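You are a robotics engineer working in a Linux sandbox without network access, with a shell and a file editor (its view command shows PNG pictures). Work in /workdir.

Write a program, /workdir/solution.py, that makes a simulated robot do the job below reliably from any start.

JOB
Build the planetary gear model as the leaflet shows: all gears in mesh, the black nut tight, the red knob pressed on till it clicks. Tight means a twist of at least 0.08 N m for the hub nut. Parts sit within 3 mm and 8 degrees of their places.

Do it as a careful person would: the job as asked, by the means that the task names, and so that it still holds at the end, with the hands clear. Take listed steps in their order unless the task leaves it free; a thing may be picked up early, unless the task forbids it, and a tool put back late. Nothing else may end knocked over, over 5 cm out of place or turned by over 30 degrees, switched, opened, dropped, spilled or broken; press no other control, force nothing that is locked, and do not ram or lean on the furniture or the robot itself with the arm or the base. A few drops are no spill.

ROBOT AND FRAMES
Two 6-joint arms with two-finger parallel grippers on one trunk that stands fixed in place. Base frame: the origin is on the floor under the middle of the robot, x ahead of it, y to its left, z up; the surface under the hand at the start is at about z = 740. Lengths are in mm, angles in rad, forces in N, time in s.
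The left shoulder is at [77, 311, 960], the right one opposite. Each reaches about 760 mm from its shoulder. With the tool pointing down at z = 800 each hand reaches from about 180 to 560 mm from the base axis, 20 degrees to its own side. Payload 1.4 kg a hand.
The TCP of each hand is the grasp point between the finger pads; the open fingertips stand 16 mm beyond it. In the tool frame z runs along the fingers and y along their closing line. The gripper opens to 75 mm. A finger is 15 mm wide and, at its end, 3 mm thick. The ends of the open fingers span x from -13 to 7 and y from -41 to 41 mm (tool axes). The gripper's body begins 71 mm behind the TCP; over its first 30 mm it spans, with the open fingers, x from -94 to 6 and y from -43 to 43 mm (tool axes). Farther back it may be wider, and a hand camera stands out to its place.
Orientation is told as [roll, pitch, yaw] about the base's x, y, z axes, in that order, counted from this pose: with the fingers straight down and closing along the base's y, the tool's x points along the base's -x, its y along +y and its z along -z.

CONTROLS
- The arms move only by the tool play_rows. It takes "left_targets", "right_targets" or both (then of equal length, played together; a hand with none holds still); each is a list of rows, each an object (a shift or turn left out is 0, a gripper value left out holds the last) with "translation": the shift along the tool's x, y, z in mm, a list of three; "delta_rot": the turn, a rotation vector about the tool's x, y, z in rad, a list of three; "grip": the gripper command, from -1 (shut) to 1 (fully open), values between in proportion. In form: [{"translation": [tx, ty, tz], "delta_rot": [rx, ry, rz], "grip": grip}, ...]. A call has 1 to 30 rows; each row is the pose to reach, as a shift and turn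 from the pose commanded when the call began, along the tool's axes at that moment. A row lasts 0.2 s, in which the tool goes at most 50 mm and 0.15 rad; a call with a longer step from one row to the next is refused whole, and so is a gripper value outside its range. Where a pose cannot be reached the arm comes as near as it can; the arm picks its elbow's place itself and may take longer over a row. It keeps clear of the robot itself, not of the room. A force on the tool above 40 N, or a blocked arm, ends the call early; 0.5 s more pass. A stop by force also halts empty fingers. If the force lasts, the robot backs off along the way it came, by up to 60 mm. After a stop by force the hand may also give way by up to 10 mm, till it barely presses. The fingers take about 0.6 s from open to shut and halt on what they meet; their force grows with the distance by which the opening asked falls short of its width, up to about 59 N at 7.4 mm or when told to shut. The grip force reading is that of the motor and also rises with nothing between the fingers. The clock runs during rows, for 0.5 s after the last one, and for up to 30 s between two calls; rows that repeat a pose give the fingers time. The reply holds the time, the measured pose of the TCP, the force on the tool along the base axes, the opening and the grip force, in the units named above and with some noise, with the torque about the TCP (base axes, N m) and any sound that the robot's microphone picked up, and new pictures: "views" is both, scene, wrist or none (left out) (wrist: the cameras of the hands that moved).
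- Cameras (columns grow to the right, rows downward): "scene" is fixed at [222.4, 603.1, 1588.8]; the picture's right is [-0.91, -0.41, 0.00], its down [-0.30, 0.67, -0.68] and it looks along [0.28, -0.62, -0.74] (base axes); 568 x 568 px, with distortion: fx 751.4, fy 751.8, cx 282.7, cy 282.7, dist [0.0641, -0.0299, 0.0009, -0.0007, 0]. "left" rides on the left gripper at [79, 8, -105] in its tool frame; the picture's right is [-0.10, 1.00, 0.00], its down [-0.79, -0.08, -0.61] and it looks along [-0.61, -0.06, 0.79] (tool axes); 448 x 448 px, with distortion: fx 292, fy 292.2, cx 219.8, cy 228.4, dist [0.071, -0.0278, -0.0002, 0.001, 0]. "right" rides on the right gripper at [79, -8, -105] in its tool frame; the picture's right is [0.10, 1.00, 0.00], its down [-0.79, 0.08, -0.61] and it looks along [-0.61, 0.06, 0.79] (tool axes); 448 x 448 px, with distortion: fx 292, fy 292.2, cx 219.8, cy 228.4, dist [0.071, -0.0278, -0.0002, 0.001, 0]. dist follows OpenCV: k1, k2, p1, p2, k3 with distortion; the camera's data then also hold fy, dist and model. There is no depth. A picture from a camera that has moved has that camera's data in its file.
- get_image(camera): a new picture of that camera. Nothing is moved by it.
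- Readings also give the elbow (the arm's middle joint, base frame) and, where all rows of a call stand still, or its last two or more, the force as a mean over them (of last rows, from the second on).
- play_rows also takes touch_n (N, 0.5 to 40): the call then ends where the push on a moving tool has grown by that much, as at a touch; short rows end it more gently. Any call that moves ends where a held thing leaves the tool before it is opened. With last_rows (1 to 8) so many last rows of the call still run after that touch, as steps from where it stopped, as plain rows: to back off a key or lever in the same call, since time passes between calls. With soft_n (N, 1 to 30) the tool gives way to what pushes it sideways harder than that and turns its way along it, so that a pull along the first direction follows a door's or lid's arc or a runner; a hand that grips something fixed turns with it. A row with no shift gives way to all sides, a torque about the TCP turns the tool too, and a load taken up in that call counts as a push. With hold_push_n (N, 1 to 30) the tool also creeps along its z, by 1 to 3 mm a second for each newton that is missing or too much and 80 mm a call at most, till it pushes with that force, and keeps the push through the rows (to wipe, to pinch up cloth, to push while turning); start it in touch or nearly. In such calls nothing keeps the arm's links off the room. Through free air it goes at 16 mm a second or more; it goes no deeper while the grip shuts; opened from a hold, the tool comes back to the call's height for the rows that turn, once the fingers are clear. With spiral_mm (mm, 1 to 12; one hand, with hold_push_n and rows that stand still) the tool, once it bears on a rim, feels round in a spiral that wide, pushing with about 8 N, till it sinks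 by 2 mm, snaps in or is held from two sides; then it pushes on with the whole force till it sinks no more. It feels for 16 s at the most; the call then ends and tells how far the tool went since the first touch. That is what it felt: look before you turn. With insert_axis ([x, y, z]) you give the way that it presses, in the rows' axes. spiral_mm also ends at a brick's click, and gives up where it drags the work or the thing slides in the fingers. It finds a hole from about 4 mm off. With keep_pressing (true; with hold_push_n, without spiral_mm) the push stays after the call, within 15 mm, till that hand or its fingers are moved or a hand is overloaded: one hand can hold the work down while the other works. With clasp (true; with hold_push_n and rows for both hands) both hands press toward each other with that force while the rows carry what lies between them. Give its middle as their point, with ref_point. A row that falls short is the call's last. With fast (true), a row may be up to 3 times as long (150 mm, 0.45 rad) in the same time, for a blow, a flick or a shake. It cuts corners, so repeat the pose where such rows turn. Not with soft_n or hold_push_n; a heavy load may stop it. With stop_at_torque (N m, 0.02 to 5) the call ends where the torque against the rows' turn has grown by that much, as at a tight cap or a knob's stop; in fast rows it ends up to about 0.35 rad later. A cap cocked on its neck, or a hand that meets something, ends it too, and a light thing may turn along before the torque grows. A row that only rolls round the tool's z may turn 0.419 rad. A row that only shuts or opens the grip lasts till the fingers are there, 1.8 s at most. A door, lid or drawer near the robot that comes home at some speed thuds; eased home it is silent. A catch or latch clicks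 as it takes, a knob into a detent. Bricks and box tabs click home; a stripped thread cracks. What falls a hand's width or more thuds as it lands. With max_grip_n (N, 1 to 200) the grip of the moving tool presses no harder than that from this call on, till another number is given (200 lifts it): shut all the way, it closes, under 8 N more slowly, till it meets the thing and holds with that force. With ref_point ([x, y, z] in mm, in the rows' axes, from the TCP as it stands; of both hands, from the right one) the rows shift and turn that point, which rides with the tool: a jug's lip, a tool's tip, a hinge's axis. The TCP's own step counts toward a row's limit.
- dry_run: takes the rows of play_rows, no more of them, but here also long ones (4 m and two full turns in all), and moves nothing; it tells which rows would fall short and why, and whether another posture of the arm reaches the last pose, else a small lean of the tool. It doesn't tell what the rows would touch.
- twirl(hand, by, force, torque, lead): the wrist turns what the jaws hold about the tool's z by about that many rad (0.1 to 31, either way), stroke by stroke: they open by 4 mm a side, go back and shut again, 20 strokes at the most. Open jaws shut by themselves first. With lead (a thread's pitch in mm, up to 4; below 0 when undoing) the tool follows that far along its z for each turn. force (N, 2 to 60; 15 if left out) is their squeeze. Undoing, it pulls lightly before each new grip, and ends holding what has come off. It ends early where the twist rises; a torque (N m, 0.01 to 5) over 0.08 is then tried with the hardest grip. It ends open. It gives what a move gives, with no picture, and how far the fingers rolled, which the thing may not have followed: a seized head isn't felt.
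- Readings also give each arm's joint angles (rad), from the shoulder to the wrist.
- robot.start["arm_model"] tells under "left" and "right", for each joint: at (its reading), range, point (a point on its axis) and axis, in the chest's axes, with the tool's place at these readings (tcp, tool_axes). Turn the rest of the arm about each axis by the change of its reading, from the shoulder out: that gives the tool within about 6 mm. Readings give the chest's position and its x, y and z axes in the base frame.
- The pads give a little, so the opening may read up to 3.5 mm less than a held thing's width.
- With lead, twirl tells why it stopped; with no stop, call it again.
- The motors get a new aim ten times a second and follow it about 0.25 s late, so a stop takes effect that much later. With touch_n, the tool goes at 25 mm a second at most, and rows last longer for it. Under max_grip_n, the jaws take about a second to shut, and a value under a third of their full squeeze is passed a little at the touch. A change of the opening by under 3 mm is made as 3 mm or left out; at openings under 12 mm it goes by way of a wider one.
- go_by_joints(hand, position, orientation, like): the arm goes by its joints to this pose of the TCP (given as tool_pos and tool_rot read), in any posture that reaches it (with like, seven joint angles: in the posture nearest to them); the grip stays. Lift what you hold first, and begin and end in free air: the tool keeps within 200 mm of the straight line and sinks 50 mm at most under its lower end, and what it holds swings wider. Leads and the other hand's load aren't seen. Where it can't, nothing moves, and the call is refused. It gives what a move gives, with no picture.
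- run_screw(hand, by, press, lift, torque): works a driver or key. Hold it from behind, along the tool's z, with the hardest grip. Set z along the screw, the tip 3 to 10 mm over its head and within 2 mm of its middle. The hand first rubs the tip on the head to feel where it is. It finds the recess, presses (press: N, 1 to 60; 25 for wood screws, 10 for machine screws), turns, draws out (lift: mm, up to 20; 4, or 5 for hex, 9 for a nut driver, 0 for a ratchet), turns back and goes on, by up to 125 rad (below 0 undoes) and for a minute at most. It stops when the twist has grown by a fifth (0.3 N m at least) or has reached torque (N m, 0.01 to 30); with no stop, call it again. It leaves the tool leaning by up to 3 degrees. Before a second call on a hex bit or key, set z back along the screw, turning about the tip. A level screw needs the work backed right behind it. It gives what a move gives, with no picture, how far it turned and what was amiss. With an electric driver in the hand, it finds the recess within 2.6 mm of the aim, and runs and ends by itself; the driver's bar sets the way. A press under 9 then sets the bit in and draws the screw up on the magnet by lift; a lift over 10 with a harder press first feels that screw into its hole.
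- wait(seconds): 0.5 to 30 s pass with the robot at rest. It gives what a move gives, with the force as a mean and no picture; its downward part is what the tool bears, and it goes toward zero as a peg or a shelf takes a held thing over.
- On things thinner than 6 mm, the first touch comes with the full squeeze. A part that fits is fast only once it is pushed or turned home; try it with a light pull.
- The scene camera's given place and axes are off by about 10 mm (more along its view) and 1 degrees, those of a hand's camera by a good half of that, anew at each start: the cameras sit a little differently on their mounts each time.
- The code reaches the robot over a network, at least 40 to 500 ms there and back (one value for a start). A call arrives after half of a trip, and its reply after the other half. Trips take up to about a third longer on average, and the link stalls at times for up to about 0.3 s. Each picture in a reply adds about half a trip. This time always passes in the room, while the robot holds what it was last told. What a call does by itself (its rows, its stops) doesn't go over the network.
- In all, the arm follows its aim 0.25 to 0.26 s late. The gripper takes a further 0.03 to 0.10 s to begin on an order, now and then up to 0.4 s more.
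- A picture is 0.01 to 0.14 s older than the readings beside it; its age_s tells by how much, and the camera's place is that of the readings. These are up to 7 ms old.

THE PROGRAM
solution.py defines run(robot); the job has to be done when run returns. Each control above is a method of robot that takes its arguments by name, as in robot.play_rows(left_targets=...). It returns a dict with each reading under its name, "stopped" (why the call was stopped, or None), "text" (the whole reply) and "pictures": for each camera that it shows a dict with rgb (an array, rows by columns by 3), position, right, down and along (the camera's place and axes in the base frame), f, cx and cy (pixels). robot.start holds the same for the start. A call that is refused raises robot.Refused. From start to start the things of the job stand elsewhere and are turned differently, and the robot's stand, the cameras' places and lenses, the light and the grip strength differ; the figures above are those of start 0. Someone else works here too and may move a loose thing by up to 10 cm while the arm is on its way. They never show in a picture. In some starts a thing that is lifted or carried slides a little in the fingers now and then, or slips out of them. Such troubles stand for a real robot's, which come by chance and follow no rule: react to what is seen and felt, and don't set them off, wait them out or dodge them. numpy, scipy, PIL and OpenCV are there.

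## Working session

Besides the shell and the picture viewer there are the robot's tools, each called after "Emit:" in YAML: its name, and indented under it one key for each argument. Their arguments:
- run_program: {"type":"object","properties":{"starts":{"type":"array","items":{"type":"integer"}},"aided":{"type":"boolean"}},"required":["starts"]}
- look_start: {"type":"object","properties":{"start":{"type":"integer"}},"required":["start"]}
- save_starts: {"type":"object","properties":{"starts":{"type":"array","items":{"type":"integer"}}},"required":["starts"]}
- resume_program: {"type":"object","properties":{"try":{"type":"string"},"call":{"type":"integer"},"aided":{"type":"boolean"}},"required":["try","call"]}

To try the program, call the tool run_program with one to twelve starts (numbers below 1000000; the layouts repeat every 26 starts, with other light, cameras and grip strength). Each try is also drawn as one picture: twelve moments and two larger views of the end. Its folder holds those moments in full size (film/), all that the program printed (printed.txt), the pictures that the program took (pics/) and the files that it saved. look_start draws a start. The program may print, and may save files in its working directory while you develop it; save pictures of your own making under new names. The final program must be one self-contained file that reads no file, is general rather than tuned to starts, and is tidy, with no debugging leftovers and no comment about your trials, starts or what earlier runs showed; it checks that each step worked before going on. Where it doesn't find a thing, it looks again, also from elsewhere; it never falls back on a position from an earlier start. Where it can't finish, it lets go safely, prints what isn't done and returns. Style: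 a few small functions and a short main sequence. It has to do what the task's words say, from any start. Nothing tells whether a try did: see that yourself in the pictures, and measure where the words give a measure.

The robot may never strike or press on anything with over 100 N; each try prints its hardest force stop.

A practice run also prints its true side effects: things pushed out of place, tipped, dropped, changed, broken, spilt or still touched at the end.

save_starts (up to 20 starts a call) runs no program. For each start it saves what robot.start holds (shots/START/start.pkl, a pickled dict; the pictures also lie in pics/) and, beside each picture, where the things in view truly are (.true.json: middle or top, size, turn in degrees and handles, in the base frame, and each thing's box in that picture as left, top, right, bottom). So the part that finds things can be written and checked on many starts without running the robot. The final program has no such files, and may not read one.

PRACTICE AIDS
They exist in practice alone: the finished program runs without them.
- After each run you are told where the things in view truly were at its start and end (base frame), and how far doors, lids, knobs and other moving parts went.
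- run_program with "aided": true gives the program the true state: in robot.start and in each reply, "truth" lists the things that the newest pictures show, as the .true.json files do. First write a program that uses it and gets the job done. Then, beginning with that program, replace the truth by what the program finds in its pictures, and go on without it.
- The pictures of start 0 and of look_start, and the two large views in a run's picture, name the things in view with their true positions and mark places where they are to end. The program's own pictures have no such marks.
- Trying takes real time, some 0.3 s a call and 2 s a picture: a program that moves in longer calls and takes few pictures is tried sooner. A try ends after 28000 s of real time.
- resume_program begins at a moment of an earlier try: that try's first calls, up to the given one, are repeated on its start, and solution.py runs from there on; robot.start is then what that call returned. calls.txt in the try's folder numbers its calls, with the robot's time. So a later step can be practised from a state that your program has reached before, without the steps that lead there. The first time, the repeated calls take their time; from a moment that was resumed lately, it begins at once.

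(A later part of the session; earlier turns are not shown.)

View /workdir/view/a.png

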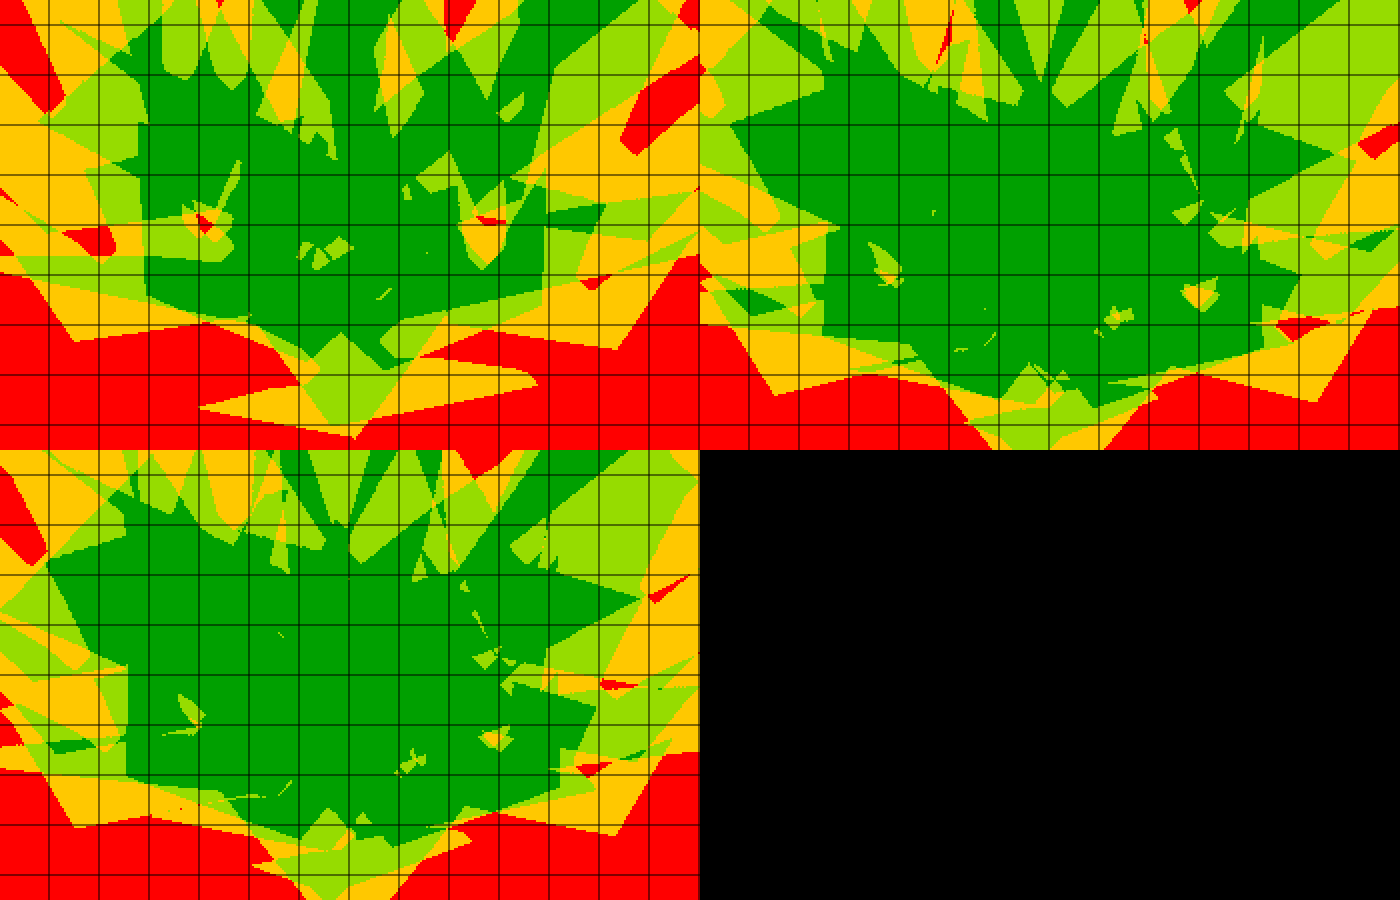

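```bash
cd /workdir; wc -l src/*.py; cat src/a_geo.py src/b_shape.py src/c_parts.py
```

```text
   84 src/a_geo.py
   71 src/b_shape.py
  133 src/c_parts.py
  224 src/d_see.py
   50 src/e_kin.py
  183 src/f_arm.py
  339 src/g_bench.py
  136 src/h_plan.py
  152 src/i_work.py
  245 src/j_build.py
   41 src/x_dev.py
   38 src/y_main.py
   14 src/z_probe.py
   14 src/z_res.py
   17 src/z_try.py
 1741 total
"""Builds the planetary gear model: every part is found, gripped, lined up and checked by the hand cameras."""
from collections import namedtuple
from contextlib import suppress
from copy import copy
from functools import cached_property, lru_cache, partial
from itertools import product

import cv2
import numpy as np
from scipy import ndimage
from scipy.optimize import least_squares
from scipy.spatial.transform import Rotation


# ---------------------------------------------------------------- frames (4 x 4 matrices; mm and rad)

def turn(vector):
    return cv2.Rodrigues(np.array(vector, float))[0]


def turn_of(frame):
    return Rotation.from_matrix(frame[:3, :3]).as_rotvec()


def pose(position=(0, 0, 0), rotation=np.eye(3)):
    frame = np.eye(4)
    frame[:3, :3], frame[:3, 3] = rotation, position
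    return frame


def flat(x=0.0, y=0.0, z=0.0, yaw=0.0):
    return pose([x, y, z], turn([0, 0, yaw]))


def tipped(pitch):
    return pose(rotation=turn([0, pitch, 0]))


def inv(frame):
    return pose(-frame[:3, :3].T @ frame[:3, 3], frame[:3, :3].T)


def carry(frame, points):
    return np.asarray(points, float) @ frame[:3, :3].T + frame[:3, 3]


def nudged(frame, step):
    """The frame shifted by step[:3] and turned about its own origin by step[3:], both in outer axes."""
    return pose(frame[:3, 3] + step[:3], turn(step[3:]) @ frame[:3, :3])


def gap(start, end):
    """The step that nudges start onto end."""
    return np.r_[end[:3, 3] - start[:3, 3], turn_of(end[:3, :3] @ start[:3, :3].T)]


def raised(frame, height):
    return flat(z=height) @ frame


def yaw_of(frame):
    return np.arctan2(frame[1, 0], frame[0, 0])


def tilt_of(frame):
    return np.arccos(np.clip(frame[2, 2], -1, 1))


def wrap(angle, period=2 * np.pi):
    return (angle + period / 2) % period - period / 2


def length(vector):
    return np.linalg.norm(vector, axis=-1)


def unit(vector):
    return vector / np.maximum(length(vector), 1e-9)[..., None]


def circle(count, period=2 * np.pi):
    return np.arange(count) * period / count


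# ---------------------------------------------------------------- shapes

WOOD, GREY, WHITE, BLACK, ORANGE, YELLOW, BLUE, GREEN, RED, STEEL = range(10)


class Mesh:
    """Quads and their edges, from stacks of closed loops. A solid is (loops, paint of each band)."""

    def __init__(self, *solids):
        quads, paints, ends, sides, count = [], [], [], [], 0
        for loops, paint in solids:
            bands, size = len(loops) - 1, loops.shape[1]
            ahead = np.roll(loops, -1, 1)
            index = count + np.arange(bands * size).reshape(bands, size)
            quads.append(np.stack([loops[:-1], ahead[:-1], ahead[1:], loops[1:]], 2).reshape(-1, 4, 3))
            paints.append(np.repeat(np.broadcast_to(paint, bands), size))
            for far, beside in (ahead[:-1], np.roll(index, 1, 0)), (loops[1:], np.roll(index, 1, 1)):
                ends.append(np.stack([loops[:-1], far], 2).reshape(-1, 2, 3))
                sides.append(np.stack([index, beside], 2).reshape(-1, 2))
            count += bands * size
        self.solids = solids
        self.quads, self.paints = np.concatenate(quads), np.concatenate(paints)
        self.ends, self.sides = np.concatenate(ends), np.concatenate(sides)
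        self.normals = unit(np.cross(self.quads[:, 2] - self.quads[:, 0], self.quads[:, 3] - self.quads[:, 1]))
        one, other = self.sides.T
        self.sharp = ((self.normals[one] * self.normals[other]).sum(1) < 0.8) | (self.paints[one] != self.paints[other])


def joined(placed):
    return Mesh(*[(carry(frame, loops), paint) for mesh, frame in placed for loops, paint in mesh.solids])


def lathe(profile, paint, at=(0, 0), count=36):
    """A turned solid from (radius, z) pairs: out along the bottom, up, and in along the top.
    A negative radius stands for a hexagon of that half width."""
    angles = circle(count)
    loops = []
    for radius, z in profile:
        radii = radius if radius >= 0 else -radius / np.cos(wrap(angles - np.pi / 6, np.pi / 3))
        loops.append(np.c_[at[0] + radii * np.cos(angles), at[1] + radii * np.sin(angles), np.full(count, z)])
    return np.array(loops), paint


def stack(sections, paint, yaw=0.0):
    """A solid from (convex outline, z) sections, bottom first."""
    loops = [np.c_[outline, np.full(len(outline), z)] for outline, z in sections]
    lids = [np.tile(loop.mean(0), (len(loop), 1)) for loop in (loops[0], loops[-1])]
    return carry(flat(yaw=yaw), [lids[0], *loops, lids[1]]), paint


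def slab(outline, bottom, top, paint, yaw=0.0):
    return stack([(outline, bottom), (outline, top)], paint, yaw)


def mirrored(*half):
    """A whole outline from its half at y > 0, given in order of rising x."""
    return np.r_[np.array(half) * [1, -1], np.array(half)[::-1]]


def rounded(half_x, half_y, radius):
    angles = np.linspace(0, np.pi / 2, 6)
    corner = np.c_[half_x - radius + radius * np.cos(angles), half_y - radius + radius * np.sin(angles)]
    return np.r_[corner, corner[::-1] * [-1, 1], -corner, corner[::-1] * [1, -1]]


def teeth(count, outline, height, taper, paint):
    thin = outline * [1, 0.2]
    sections = [(thin, 0), (outline, taper), (outline, height - taper), (thin, height)]
    return [stack(sections, paint, yaw) for yaw in circle(count)]


# ---------------------------------------------------------------- the hand and the parts

TABLE, PLATE = 740.0, 15.0
PINS = [36 * np.array([np.cos(angle), np.sin(angle)]) for angle in circle(3) + np.pi / 2]
POSTS = [(-52, 0), (0, 0), (52, 0)]
TOOTH = mirrored((14.1, 2.5), (17.5, 2.2), (20.4, 0.6))
# A finger's sections in the tool's frame: z, back, front, and its inner and outer face beyond half the opening.
FINGER = [(-71, -80, 7, 2.6, 30), (-46, -55, 7, 1.8, 21.5), (-28.8, -37.6, 7, 1.25, 13.8), (-12.8, -26.6, 7, 0.75, 7.45),
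          (-0.8, -19.5, 6.9, 0.4, 5.4), (7.2, -11.5, 6.9, 0.15, 4), (13.2, -4.9, 6.9, 0, 2.9), (15.7, -2, 3.5, 0, 2.4)]
PAD = np.array([-1.0, 0, 9.5])  # the middle of the round fingertip
BODY = Mesh(slab(mirrored((-94, 80), (9, 80)), -100, -46, BLACK))


def fingers(opening):
    return Mesh(*[stack([(mirrored((back, (outer - inner) / 2), (front, (outer - inner) / 2))
                          + [0, side * (opening + inner + outer) / 2], z) for z, back, front, inner, outer in FINGER], BLACK)
                  for side in (-1, 1)])


@lru_cache(64)
def hand_points(opening):
    """Points on the fingers and, with room to spare, round the gripper's body and the camera, in the tool's frame."""
    points = [(x, y, -63) for x in np.linspace(-102, 10, 11) for y in np.linspace(-50, 50, 10)]
    points += [(x, y, z) for x, z in ((62, -84), (84, -88), (103, -101)) for y in np.linspace(-30, 30, 5)]
    for z in *range(-68, 0, 6), *range(0, 17, 2):
        back, front, inner, outer = [np.interp(z, *np.array(FINGER).T[[0, column]]) for column in range(1, 5)]
        points += [(x, side * (opening / 2 + y), z) for x in np.linspace(back, front, 7)
                   for y in (inner, (inner + outer) / 2, outer) for side in (-1, 1)]
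    return np.array(points)


class Kind:
    """A sort of part: its mesh; its colours, the main one last; the turns (degrees) after which its outline repeats
    (0 if round) and after which it is the same; how many turns between those only its edges tell apart; and how it may lie."""

    def __init__(self, name, solids, colours, period, same, twins=1, rests=(np.eye(4),)):
        self.name, self.mesh, self.colours, self.rests = name, Mesh(*solids), colours, rests
        self.period, self.same, self.twins = np.radians(period), np.radians(same), twins
        self.points = np.unique(self.mesh.quads.reshape(-1, 3).round(), axis=0)
        self.middle = (self.points.min(0) + self.points.max(0)) / 2 * [period == 360, 0, 1]
        self.radius = length((self.points - self.middle)[:, :2]).max()


BASE = Kind("base", [slab(rounded(74.2, 74.2, 7.5), 1.5, PLATE, GREY),
                     lathe([(0, PLATE), (3.8, PLATE), (3.8, 62.8), (2.9, 64), (0, 64)], STEEL, count=18),
                     *[lathe([(0, PLATE), (6, PLATE), (6, 15.4), (3.8, 15.4), (3.8, 39.8), (2.2, 41.5), (0, 41.5)], STEEL, at, 18)
                       for at in PINS]], [WHITE, BLACK, GREY], 90, 360, 4)
RACK = Kind("rack", [slab(rounded(75, 18, 4), 1.5, 5, GREY),
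                     *[lathe([(0, 5), (6.4, 5), (6.4, 12), (2.7, 12), (2.7, 18), (0, 18)], GREY, at, 18) for at in POSTS]],
            [WHITE, BLACK, GREY], 180, 180)
BEARING = Kind("bearing", [lathe([(4.24, 0), (10.73, 0), (10.73, 7), (9, 7), (6.13, 7), (4.24, 7), (4.24, 0)],
                                 [STEEL, STEEL, STEEL, BLACK, STEEL, STEEL])], [GREY, BLACK], 0, 1)
PLANET = Kind("planet", [lathe([(10.8, 0), (14.6, 0), (14.6, 14), (8, 14), (8, 15.5), (4.4, 15.5), (4.4, 8), (10.8, 8), (10.8, 0)], ORANGE),
                         *teeth(12, TOOTH, 14, 2.6, ORANGE)], [ORANGE], 0, 30, 3)
SUN = Kind("sun", [lathe([(4.2, 0), (14.6, 0), (14.6, 15), (10, 15), (10, 27), (-7, 27), (-7, 35), (-6.1, 37), (-4.2, 37), (4.2, 0)], YELLOW),
                   *teeth(12, TOOTH, 15.2, 2.9, YELLOW)], [YELLOW], 0, 60, 6)
RING = Kind("ring", [lathe([(56.9, 0), (64.5, 0), (64.5, 15), (56.9, 15), (56.9, 0)], BLUE, count=72),
                     *teeth(36, mirrored((51.3, 1), (57.2, 3.7)), 15, 2, BLUE)], [BLUE], 0, 10, 3)
KEEPER = Kind("keeper", [lathe([(10.55, 0), (17, 0), (17, 9), (10.55, 9), (10.55, 0)], WHITE),
                         *[lathe([(4.15, 0), (9.5, 0), (9.5, 9), (4.15, 9), (4.15, 0)], WHITE, at, 24) for at in PINS],
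                         *[slab(mirrored((near, 6.5), (far, 6.5)), 0, 9, WHITE, yaw)
                           for yaw in circle(3) + np.pi / 2 for near, far in ((12, 31), (41, 63))]], [WHITE], 120, 120)
CRANK = Kind("crank", [lathe([(-7.3, 0), (13, 0), (13, 10), (-7.3, 10), (-7.3, 0)], GREEN),
                       slab(mirrored((9, 6.8), (57.2, 6.8), (60, 3.9)), 0, 10, GREEN),
                       lathe([(0, 10), (3, 10), (3, 19), (2, 20), (0, 20)], GREEN, (52, 0), 18)], [GREEN], 360, 360)
NUT = Kind("nut", [lathe([(4.35, 0), (8, 0), (8, 3.9), (14.25, 3.9), (14.25, 15), (4.35, 15), (4.35, 0)], BLACK)], [BLACK], 0, 1)
KNOB = Kind("knob", [lathe([(0, 11), (3.8, 11), (3.8, 0), (7.9, 0), (8, 12), (9.4, 15.5), (9.4, 22.5), (7.5, 26), (0, 26)], RED)],
            [RED], 0, 1, rests=(flat(-13, 0, 8) @ tipped(1.5), np.eye(4)))


class Part:
    """A thing on the table. Once it is put on, its seat is its frame in the base's; it is home once that is checked."""

    def __init__(self, kind, frame, lost=False):
        self.kind, self.frame, self.seat, self.lost, self.home = kind, frame, None, lost, False

    @property
    def centre(self):
        return carry(self.frame, self.kind.middle)

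    @property
    def points(self):
        return carry(self.frame, self.kind.points)

    @property
    def sunk(self):
        """How far the arms' errors make it seem to lie under the table's top."""
        return max(TABLE - self.points[:, 2].min(), 0)

    @property
    def placed(self):
        return self.kind.mesh, self.frame


def on_table(frame):
    """The frame of a part set level on the table; only the knob may lie on its side."""
    if tilt_of(frame) < 1:
        return flat(*frame[:2, 3], TABLE, yaw_of(frame))
    return flat(*carry(frame, KNOB.middle)[:2], TABLE, np.arctan2(*frame[1::-1, 2])) @ KNOB.rests[0]


def spun(kind, frame, yaw):
    """The frame of a part turned about the vertical through its middle."""
    middle = pose(carry(frame, kind.middle))
    return middle @ flat(yaw=yaw) @ inv(middle) @ frame


def turned_like(kind, frame, old):
    """Of the frames in which the part has the same outline, the one that is turned most like the old one."""
    if tilt_of(frame) > 1:
        return frame
    yaw = yaw_of(inv(frame) @ old)
    return frame @ flat(yaw=yaw - wrap(yaw, kind.period or kind.same))


class Relief:
    """The height of the parts over the table on a grid of 1 mm, widened by a margin."""

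    CORNER, SHAPE = np.array([50, -700]), (900, 1400)

    def __init__(self, parts, margin):
        quads = np.concatenate([np.zeros((0, 4, 3))] + [carry(part.frame, part.kind.mesh.quads[part.kind.mesh.normals @ part.frame[2, :3] > 0.05])
                                                        for part in parts if not part.lost])
        heights = np.full(self.SHAPE, TABLE, np.float32)
        for quad in quads[quads[:, :, 2].max(1).argsort()]:
            cv2.fillConvexPoly(heights, (quad[:, :2] - self.CORNER)[:, ::-1].round().astype(np.int32), quad[:, 2].max())
        self.heights = cv2.dilate(heights, cv2.getStructuringElement(cv2.MORPH_ELLIPSE if margin < 9 else cv2.MORPH_RECT, (2 * margin + 1,) * 2))

    def headroom(self, points):
        cells = np.clip((points[:, :2] - self.CORNER).round().astype(int), 0, np.subtract(self.SHAPE, 1))
        return (points[:, 2] - self.heights[tuple(cells.T)]).min()
```

```bash
cd /workdir; cat src/d_see.py src/e_kin.py
```

```text
# ---------------------------------------------------------------- pictures

# Colours as log(red / green), log(blue / green) and log brightness, each less that of the table's wood.
SAMPLES = [(WOOD, 0, 0, 0), (WOOD, 0.01, 0, -0.55), (GREY, -0.22, 0.39, -0.3), (WHITE, -0.2, 0.34, 0.4),
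           (BLACK, -0.2, 0.37, -1.3), (BLACK, 0, 0.05, -1.45), (ORANGE, 0.5, -0.33, -0.5), (ORANGE, 0.55, -0.33, -1.2),
           (YELLOW, 0, -0.75, -0.4), (YELLOW, 0, -0.75, -1.1), (BLUE, -0.72, 0.98, -0.5), (BLUE, -0.45, 0.85, -1.2),
           (GREEN, -0.95, -0.22, -0.7), (GREEN, -0.6, -0.25, -1.3), (RED, 0.8, 0.28, -0.6), (RED, 0.68, 0.1, -1.2)]
# MAY_LOOK[paint, colour]: how well a colour seen in a picture suits a paint in light, shade or mirror.
MAY_LOOK = np.eye(10, 9)
MAY_LOOK[[GREY, GREY, WHITE, BLACK, STEEL, STEEL, STEEL], [WHITE, BLACK, GREY, GREY, GREY, WHITE, BLACK]] = 0.8
MAY_LOOK[[ORANGE, YELLOW, BLUE, GREEN, RED, STEEL], [BLACK, BLACK, BLACK, BLACK, BLACK, WOOD]] = 0.4
WIDE = (6, 4, 2, 1, 0.7)  # pixels within which an edge is looked for, round by round
FOUND = 0.36  # the share of its edges that a part has to show


def tones_of(rgb):
    logs = np.log(cv2.GaussianBlur(rgb.astype(np.float32), (0, 0), 0.7) + 8)
    return np.stack([logs[..., 0] - logs[..., 1], logs[..., 2] - logs[..., 1], logs.mean(2)], 2)


def wood_in(rgb, wood=(0.2, -0.38, 4.8), spreads=(0.3, 0.15, 0.08)):
    """The tone of the table's wood in a picture, looked for within narrowing spreads of a guess."""
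    tones = tones_of(rgb)[::3, ::3].reshape(-1, 3)
    for spread in spreads:
        alike = (length(tones[:, :2] - wood[:2]) < spread) & (tones[:, 2] > 4.2)
        if alike.sum() > 200:
            wood = np.median(tones[alike], 0)
    return wood


def colours_of(rgb, wood):
    samples, weight = np.array(SAMPLES), np.float32([1, 1, 0.45])
    points = (samples[:, 1:] + wood_in(rgb, wood, (0.12, 0.08))).astype(np.float32) * weight
    return samples[:, 0].astype(np.uint8)[((tones_of(rgb) * weight) @ points.T - (points ** 2).sum(1) / 2).argmax(2)]


class View:
    """A picture, its lens, where the camera stood, and the known things that hide parts of it."""

    def __init__(self, picture, wood):
        self.rgb = picture["rgb"]
        self.light = (self.rgb.astype(np.float32) / 255) ** 2.2
        self.colours = colours_of(self.rgb, wood)
        self.focal = np.array([picture["f"], picture["fy"]])
        self.centre = np.array([picture["cx"], picture["cy"]])
        self.dist = picture["dist"]
        axes = Rotation.from_matrix(np.c_[picture["right"], picture["down"], picture["along"]])
        self.pose = pose(picture["position"], axes.as_matrix())
        self.blockers = []

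    def pixels(self, local):
        x, y = np.moveaxis(local[..., :2] / np.maximum(local[..., 2:], 1.0), -1, 0)
        k1, k2, p1, p2, _ = self.dist
        r2 = np.minimum(x * x + y * y, 1.5)
        gain = 1 + k1 * r2 + k2 * r2 * r2 + np.clip(2 * p1 * y + 2 * p2 * x, -0.01, 0.01)
        return np.stack([x * gain + p2 * r2, y * gain + p1 * r2], -1) * self.focal + self.centre

    def project(self, points):
        return self.pixels(carry(inv(self.pose), points))

    @cached_property
    def open_colours(self):
        return np.where(self.shadow(self.blockers), 9, self.colours).astype(np.uint8)

    def shadow(self, placed):
        """The pixels that these meshes cover."""
        mask = np.zeros(self.colours.shape, np.uint8)
        for mesh, frame in placed:
            for quad in np.clip(self.project(carry(frame, mesh.quads)) * 4, -9000, 9000).round().astype(np.int32):
                cv2.fillConvexPoly(mask, quad, 1, shift=2)
        return mask


def first_hits(rays, placed):
    """Depth, normal and paint of the nearest face on each ray, all in the camera's frame."""
    depth, normal, paint = np.full(len(rays), 1e5), np.zeros((len(rays), 3)), np.full(len(rays), -1)
    for mesh, frame in placed:
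        quads, normals = carry(frame, mesh.quads), mesh.normals @ frame[:3, :3].T
        level = (normals * quads[:, 0]).sum(1)
        front = np.flatnonzero(level < -1e-6)
        spots = quads[front, :, :2] / np.maximum(quads[front, :, 2:], 1.0)
        (left, top), (right, bottom) = spots.min(1).T, spots.max(1).T
        ray, face = np.nonzero((rays[:, :1] > left) & (rays[:, :1] < right) & (rays[:, 1:2] > top) & (rays[:, 1:2] < bottom))
        walls = np.cross(quads[front], np.roll(quads[front], -1, 1))
        inside = (np.einsum("nkj,nj->nk", walls[face], rays[ray]) <= 1e-9).all(1)
        ray, face = ray[inside], front[face[inside]]
        reach = level[face] / (rays[ray] * normals[face]).sum(1)
        np.minimum.at(depth, ray, reach)
        first = reach <= depth[ray]
        normal[ray[first]], paint[ray[first]] = normals[face[first]], mesh.paints[face[first]]
    return depth, normal, paint


class Edges:
    """Points on those edges of a mesh that a view should show, and the edges that it does show beside them."""

    def __init__(self, view, mesh, frame, others=(), spacing=2.0):
        self.view, local = view, inv(view.pose) @ frame
        facing = ((mesh.quads[:, 0] - inv(local)[:3, 3]) * mesh.normals).sum(1) < 0
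        one, other = facing[mesh.sides.T]
        ends = carry(local, mesh.ends)
        index = np.flatnonzero(((one != other) | (mesh.sharp & one)) & (ends[:, :, 2] > 30).all(1))
        marks = np.r_[0, np.cumsum(length(np.diff(view.pixels(ends[index]), axis=1)[:, 0]))]
        steps = np.arange(0.5, marks[-1], max(spacing, marks[-1] / 2500))
        which = np.searchsorted(marks, steps) - 1
        share, index = ((steps - marks[which]) / np.diff(marks)[which])[:, None], index[which]
        points = ends[index, 0] * (1 - share) + ends[index, 1] * share
        at, across = view.pixels(points), unit(np.cross(ends[index, 0], ends[index, 1]) * [1, 1, 0])
        placed = [(m, inv(view.pose) @ f) for m, f in [(mesh, frame), *others, *view.blockers]]
        rays = np.concatenate([points / points[:, 2:] + side * across * 0.1 / view.focal[0] for side in (-1, 1)])
        depth, normal, paint = [np.array(np.split(found, 2)) for found in first_hits(rays, placed)]
        differ = (np.abs(depth[0] - depth[1]) > 1.5) | (paint[0] != paint[1]) | ((normal[0] * normal[1]).sum(1) < 0.8)
        keep = differ & (depth.min(0) > points[:, 2] - 4) & ((at > 3) & (at < len(view.rgb) - 4)).all(1)
        self.at, self.across, self.paints = at[keep], across[keep, :2], paint[:, keep]
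        self.points = carry(view.pose, points[keep])
        self.index, self.share = index[keep], share[keep]  # dev

    def slopes(self, frame):
        """Pixels across each edge for each component of a nudge of the frame."""
        here = self.view.project(self.points)
        gain = np.stack([((self.view.project(self.points + 0.01 * axis) - here) * self.across).sum(1) * 100 for axis in np.eye(3)], 1)
        return np.c_[gain, np.cross(self.points - frame[:3, 3], gain)]

    def seen(self, reach):
        """Offsets of the picture's edges across each point, and how well each suits in contrast and colours."""
        steps = np.arange(-reach - 2, reach + 2.1, 0.5)
        lines = (self.at[:, None] + steps[:, None] * self.across[:, None]).astype(np.float32)
        along = (self.across[:, None, ::-1] * [0.8, -0.8]).astype(np.float32)
        light = sum(cv2.remap(self.view.light, lines + side * along, None, cv2.INTER_CUBIC, borderMode=cv2.BORDER_REPLICATE)
                    for side in (-1, 0, 1)) / 3
        slope = length(ndimage.gaussian_filter1d(light, 1.3, axis=1, order=1))
        before, here, after = slope[:, 3:-5], slope[:, 4:-4], slope[:, 5:-3]
        peak = (here > before) & (here >= after)
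        contrast = here / (np.abs(light[:, 4:-4]).mean(2) + 0.01) ** 0.55
        colours = cv2.remap(self.view.colours, lines, None, cv2.INTER_NEAREST, borderMode=cv2.BORDER_REPLICATE)
        strength = peak * contrast ** 2 / (contrast ** 2 + 0.035 ** 2)
        for (paint, opposite), side in zip((self.paints, self.paints[::-1]), (colours[:, :-8], colours[:, 8:])):
            suits = np.where(paint[:, None] < 0, 1 - (side == opposite[:, None]), MAY_LOOK[paint[:, None], side])
            strength = strength * (0.25 + 0.75 * suits)
        return steps[4:-4] + peak * 0.25 * (before - after) / np.minimum(before - 2 * here + after, -1e-9), strength


def fit(views, mesh, frame, doubt, others=(), widths=(4, 2, 1, 0.7)):
    """The frame in which the mesh's edges best lie on those of the views, and how much of them was found.
    The doubt is that of the first guess, as a nudge."""
    guess, prior = frame, np.diag(1 / np.array(doubt, float) ** 2)
    for width in widths:
        edges = [found for found in (Edges(view, mesh, frame, others) for view in views) if len(found.at)]
        if not edges:
            return frame, 0.0
        slopes = np.concatenate([found.slopes(frame) for found in edges])
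        offsets, strength = map(np.concatenate, zip(*(found.seen(np.ceil(3 * width)) for found in edges)))
        step, back = np.zeros(6), prior @ gap(frame, guess)
        for _ in range(8):
            pull = strength * np.exp(-0.5 * ((offsets - (slopes @ step)[:, None]) / width) ** 2)
            support = pull.sum(1) / (pull.sum(1) + 0.3)
            weighted = slopes.T * support / (2 * width) ** 2
            step = np.linalg.solve(weighted @ slopes + prior, weighted @ ((pull * offsets).sum(1) / (pull.sum(1) + 1e-9)) + back)
        frame = nudged(frame, step)
    return frame, support.sum() / max(len(support), 40)


def colour_share(view, kind, frame, others):
    """How much of what should show in the part's own colour does so."""
    pixels = np.argwhere(view.shadow([(kind.mesh, frame)]))
    pixels = pixels[::len(pixels) // 600 + 1]
    rays = np.c_[(pixels[:, ::-1] - view.centre) / view.focal, np.ones(len(pixels))]
    rays[:, :2] -= (view.pixels(rays) - pixels[:, ::-1]) / view.focal
    own, whole = (first_hits(rays, [(mesh, inv(view.pose) @ at) for mesh, at in placed]) for placed in ([(kind.mesh, frame)], [*others, *view.blockers]))
    shown = pixels[(own[0] < whole[0]) & (own[2] == kind.colours[-1])]
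    return (view.colours[tuple(shown.T)] == kind.colours[-1]).sum() / max(len(shown), 10)


def shows(view, kind, frame, support, others):
    """Whether enough of a part's edges and colour show; steel mirrors so much that a bearing needs more."""
    return support > 0.22 and support + colour_share(view, kind, frame, others) / 3 > (0.5 if kind is BEARING else 0.42)


def top_view(view, corner, shape, height, step):
    """The colours that the view shows in a level plane, on a grid; 9 where it shows none."""
    spots = np.stack([*(np.indices(shape) * step + np.reshape(corner, (2, 1, 1))), np.full(shape, height)], 2)
    return cv2.remap(view.open_colours, view.project(spots).astype(np.float32), None, cv2.INTER_NEAREST, borderValue=9)


def stencil(quads, step):
    """Weights that add up to 1 over a flat shape, and to -1 over a band round it."""
    half, band = int((np.abs(quads).max() + 9) / step), np.ones((int(12 / step) | 1,) * 2)
    inside = np.zeros((2 * half + 1,) * 2, np.float32)
    for quad in ((quads[..., ::-1] / step + half) * 4).round().astype(np.int32):
        cv2.fillConvexPoly(inside, quad, 1, shift=2)
    around = cv2.dilate(inside, band) - inside
    return inside / inside.sum() - around / around.sum()


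def search(view, kind, rest, centre, half, step, colours=None, count=1):
    """The best places for a part that lies like rest, within half of the centre, as (score up to 1, frame)."""
    corner, shape = np.subtract(centre[:2], half), tuple(int(2 * size / step) + 1 for size in np.broadcast_to(half, 2))
    worth = np.float32([-1] + [-0.3] * 8 + [0])
    worth[colours or kind.colours] = 1
    middle = carry(rest, kind.middle)
    level = np.median(carry(rest, kind.points)[:, 2]) if kind is not BASE else PLATE + TABLE
    plane = worth[top_view(view, corner, shape, level, step)]
    slant = np.clip((centre[:2] - view.pose[:2, 3]) / (view.pose[2, 3] - level), -2, 2)
    period = kind.period if tilt_of(rest) < 1 else np.pi
    best, turns = np.zeros(shape, np.float32), np.zeros(shape)
    for yaw in circle(max(1, round(period / 0.13)), period) if (plane > 0).any() else []:
        quads = carry(spun(kind, rest, yaw), kind.mesh.quads) - [*middle[:2], level]
        scores = cv2.filter2D(plane, -1, stencil(quads[..., :2] + quads[..., 2:] * slant, step), borderType=cv2.BORDER_CONSTANT) / 2
        turns[scores > best], best = yaw, np.maximum(scores, best)
    found = []
    for _ in range(count):
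        cell = np.unravel_index(best.argmax(), shape)
        found.append((best[cell], flat(*(corner + step * np.array(cell) - middle[:2])) @ spun(kind, rest, turns[cell])))
        cv2.circle(best, (int(cell[1]), int(cell[0])), int(max(18, kind.radius) / step), 0, -1)
    return found


def fit_part(views, kind, frame, doubt, others=(), widths=WIDE):
    """Fits a part from the guess and from each of its twins; gives the best frame and support."""
    yaws = circle(kind.twins, kind.same) if tilt_of(frame) < 1 else (0, np.pi)
    tries = [fit(views, kind.mesh, spun(kind, frame, yaw), doubt, others, widths[:-1]) for yaw in yaws]
    return fit(views, kind.mesh, max(tries, key=lambda found: found[1])[0], doubt, others, widths[-2:])


# ---------------------------------------------------------------- the arms' geometry

DOWN = np.diag([-1.0, 1, -1, 1])
UPPER_ARM, FOREARM, WRIST, HAND = 264.0, np.array([245.0, 60.0]), 74.0, np.array([44.0, 0, 166.3])
# Joints are counted so that both arms share them: swing, shoulder, elbow, pitch, lean, roll.
LOW_LIMITS, HIGH_LIMITS = np.array([-2.5, -1.45, -1.05, -3.0, -1.45, -2.0]), np.array([2.5, 2.0, 1.2, -0.1, 1.45, 2.0])


def tool_of(foot, joints):
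    """The tool's frame, for an arm whose swing axis passes through foot at the shoulder's height."""
    swing, shoulder, elbow, pitch, lean, roll = joints
    return (flat(*foot, swing) @ flat(20) @ tipped(shoulder) @ flat(z=UPPER_ARM) @ tipped(elbow) @ flat(FOREARM[0], 0, FOREARM[1])
            @ tipped(pitch) @ flat(z=-WRIST) @ pose(rotation=turn([lean, 0, 0])) @ flat(yaw=roll) @ DOWN @ flat(*HAND))


def joints_of(foot, tools):
    """The joints for one or many tool frames, and how far (rad) they are inside their limits."""
    x, y, z = np.moveaxis(tools[..., :3, 3] - tools[..., :3, :3] @ HAND - foot, -1, 0)
    swing, axes = np.arctan2(y, x), (tools @ DOWN)[..., :3, :3]
    cos, sin = np.cos(swing)[..., None], np.sin(swing)[..., None]
    out, side = cos * axes[..., 0, :] + sin * axes[..., 1, :], cos * axes[..., 1, :] - sin * axes[..., 0, :]
    slope = np.arctan2(out[..., 2], axes[..., 2, 2])
    ahead, up = np.hypot(x, y) - 20 + WRIST * np.sin(slope), z + WRIST * np.cos(slope)
    fore = length(FOREARM)
    bend = np.arccos(np.clip((ahead ** 2 + up ** 2 - UPPER_ARM ** 2 - fore ** 2) / (2 * UPPER_ARM * fore), -1, 1))
    shoulder = np.arctan2(ahead, up) - np.arctan2(fore * np.sin(bend), UPPER_ARM + fore * np.cos(bend))
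    elbow = bend - np.arctan2(*FOREARM)
    lean, roll = -np.arcsin(np.clip(side[..., 2], -1, 1)), np.arctan2(side[..., 0], side[..., 1])
    joints = np.stack([swing, shoulder, elbow, slope - shoulder - elbow, lean, roll], -1)
    return joints, np.minimum(joints - LOW_LIMITS, HIGH_LIMITS - joints).min(-1)


def off_trunk(tools):
    """How far (mm) the gripper's back, fingers and camera stay from the space that the robot keeps round its trunk."""
    x, _, z, _ = np.moveaxis(tools @ np.array([[-70, 0, -92, 1], [-18, 0, -24, 1], [90, 0, -105, 1]]).T, -2, 0)
    return (np.hypot(np.maximum(x - 186, 0), np.maximum(z - 860, 0)) - [50, 30, 10]).min(-1)


def sag(joints):
    """What the links' own weight adds to the joints' readings."""
    upper, fore, hand = np.cumsum(joints[1:4])
    return np.array([0, 10 * np.sin(upper) - 7 * np.cos(fore), 7 * np.cos(fore), -7 * np.sin(hand), 0, 0]) / 1000


def levers(joints, point=(0, 0, 0)):
    """How fast a point of the tool rises with each joint."""
    heights = [carry(tool_of(np.zeros(3), joints + step), point)[2] for step in np.r_[np.zeros((1, 6)), np.eye(6) / 1000]]
    return (np.array(heights[1:]) - heights[0]) * 1000
```

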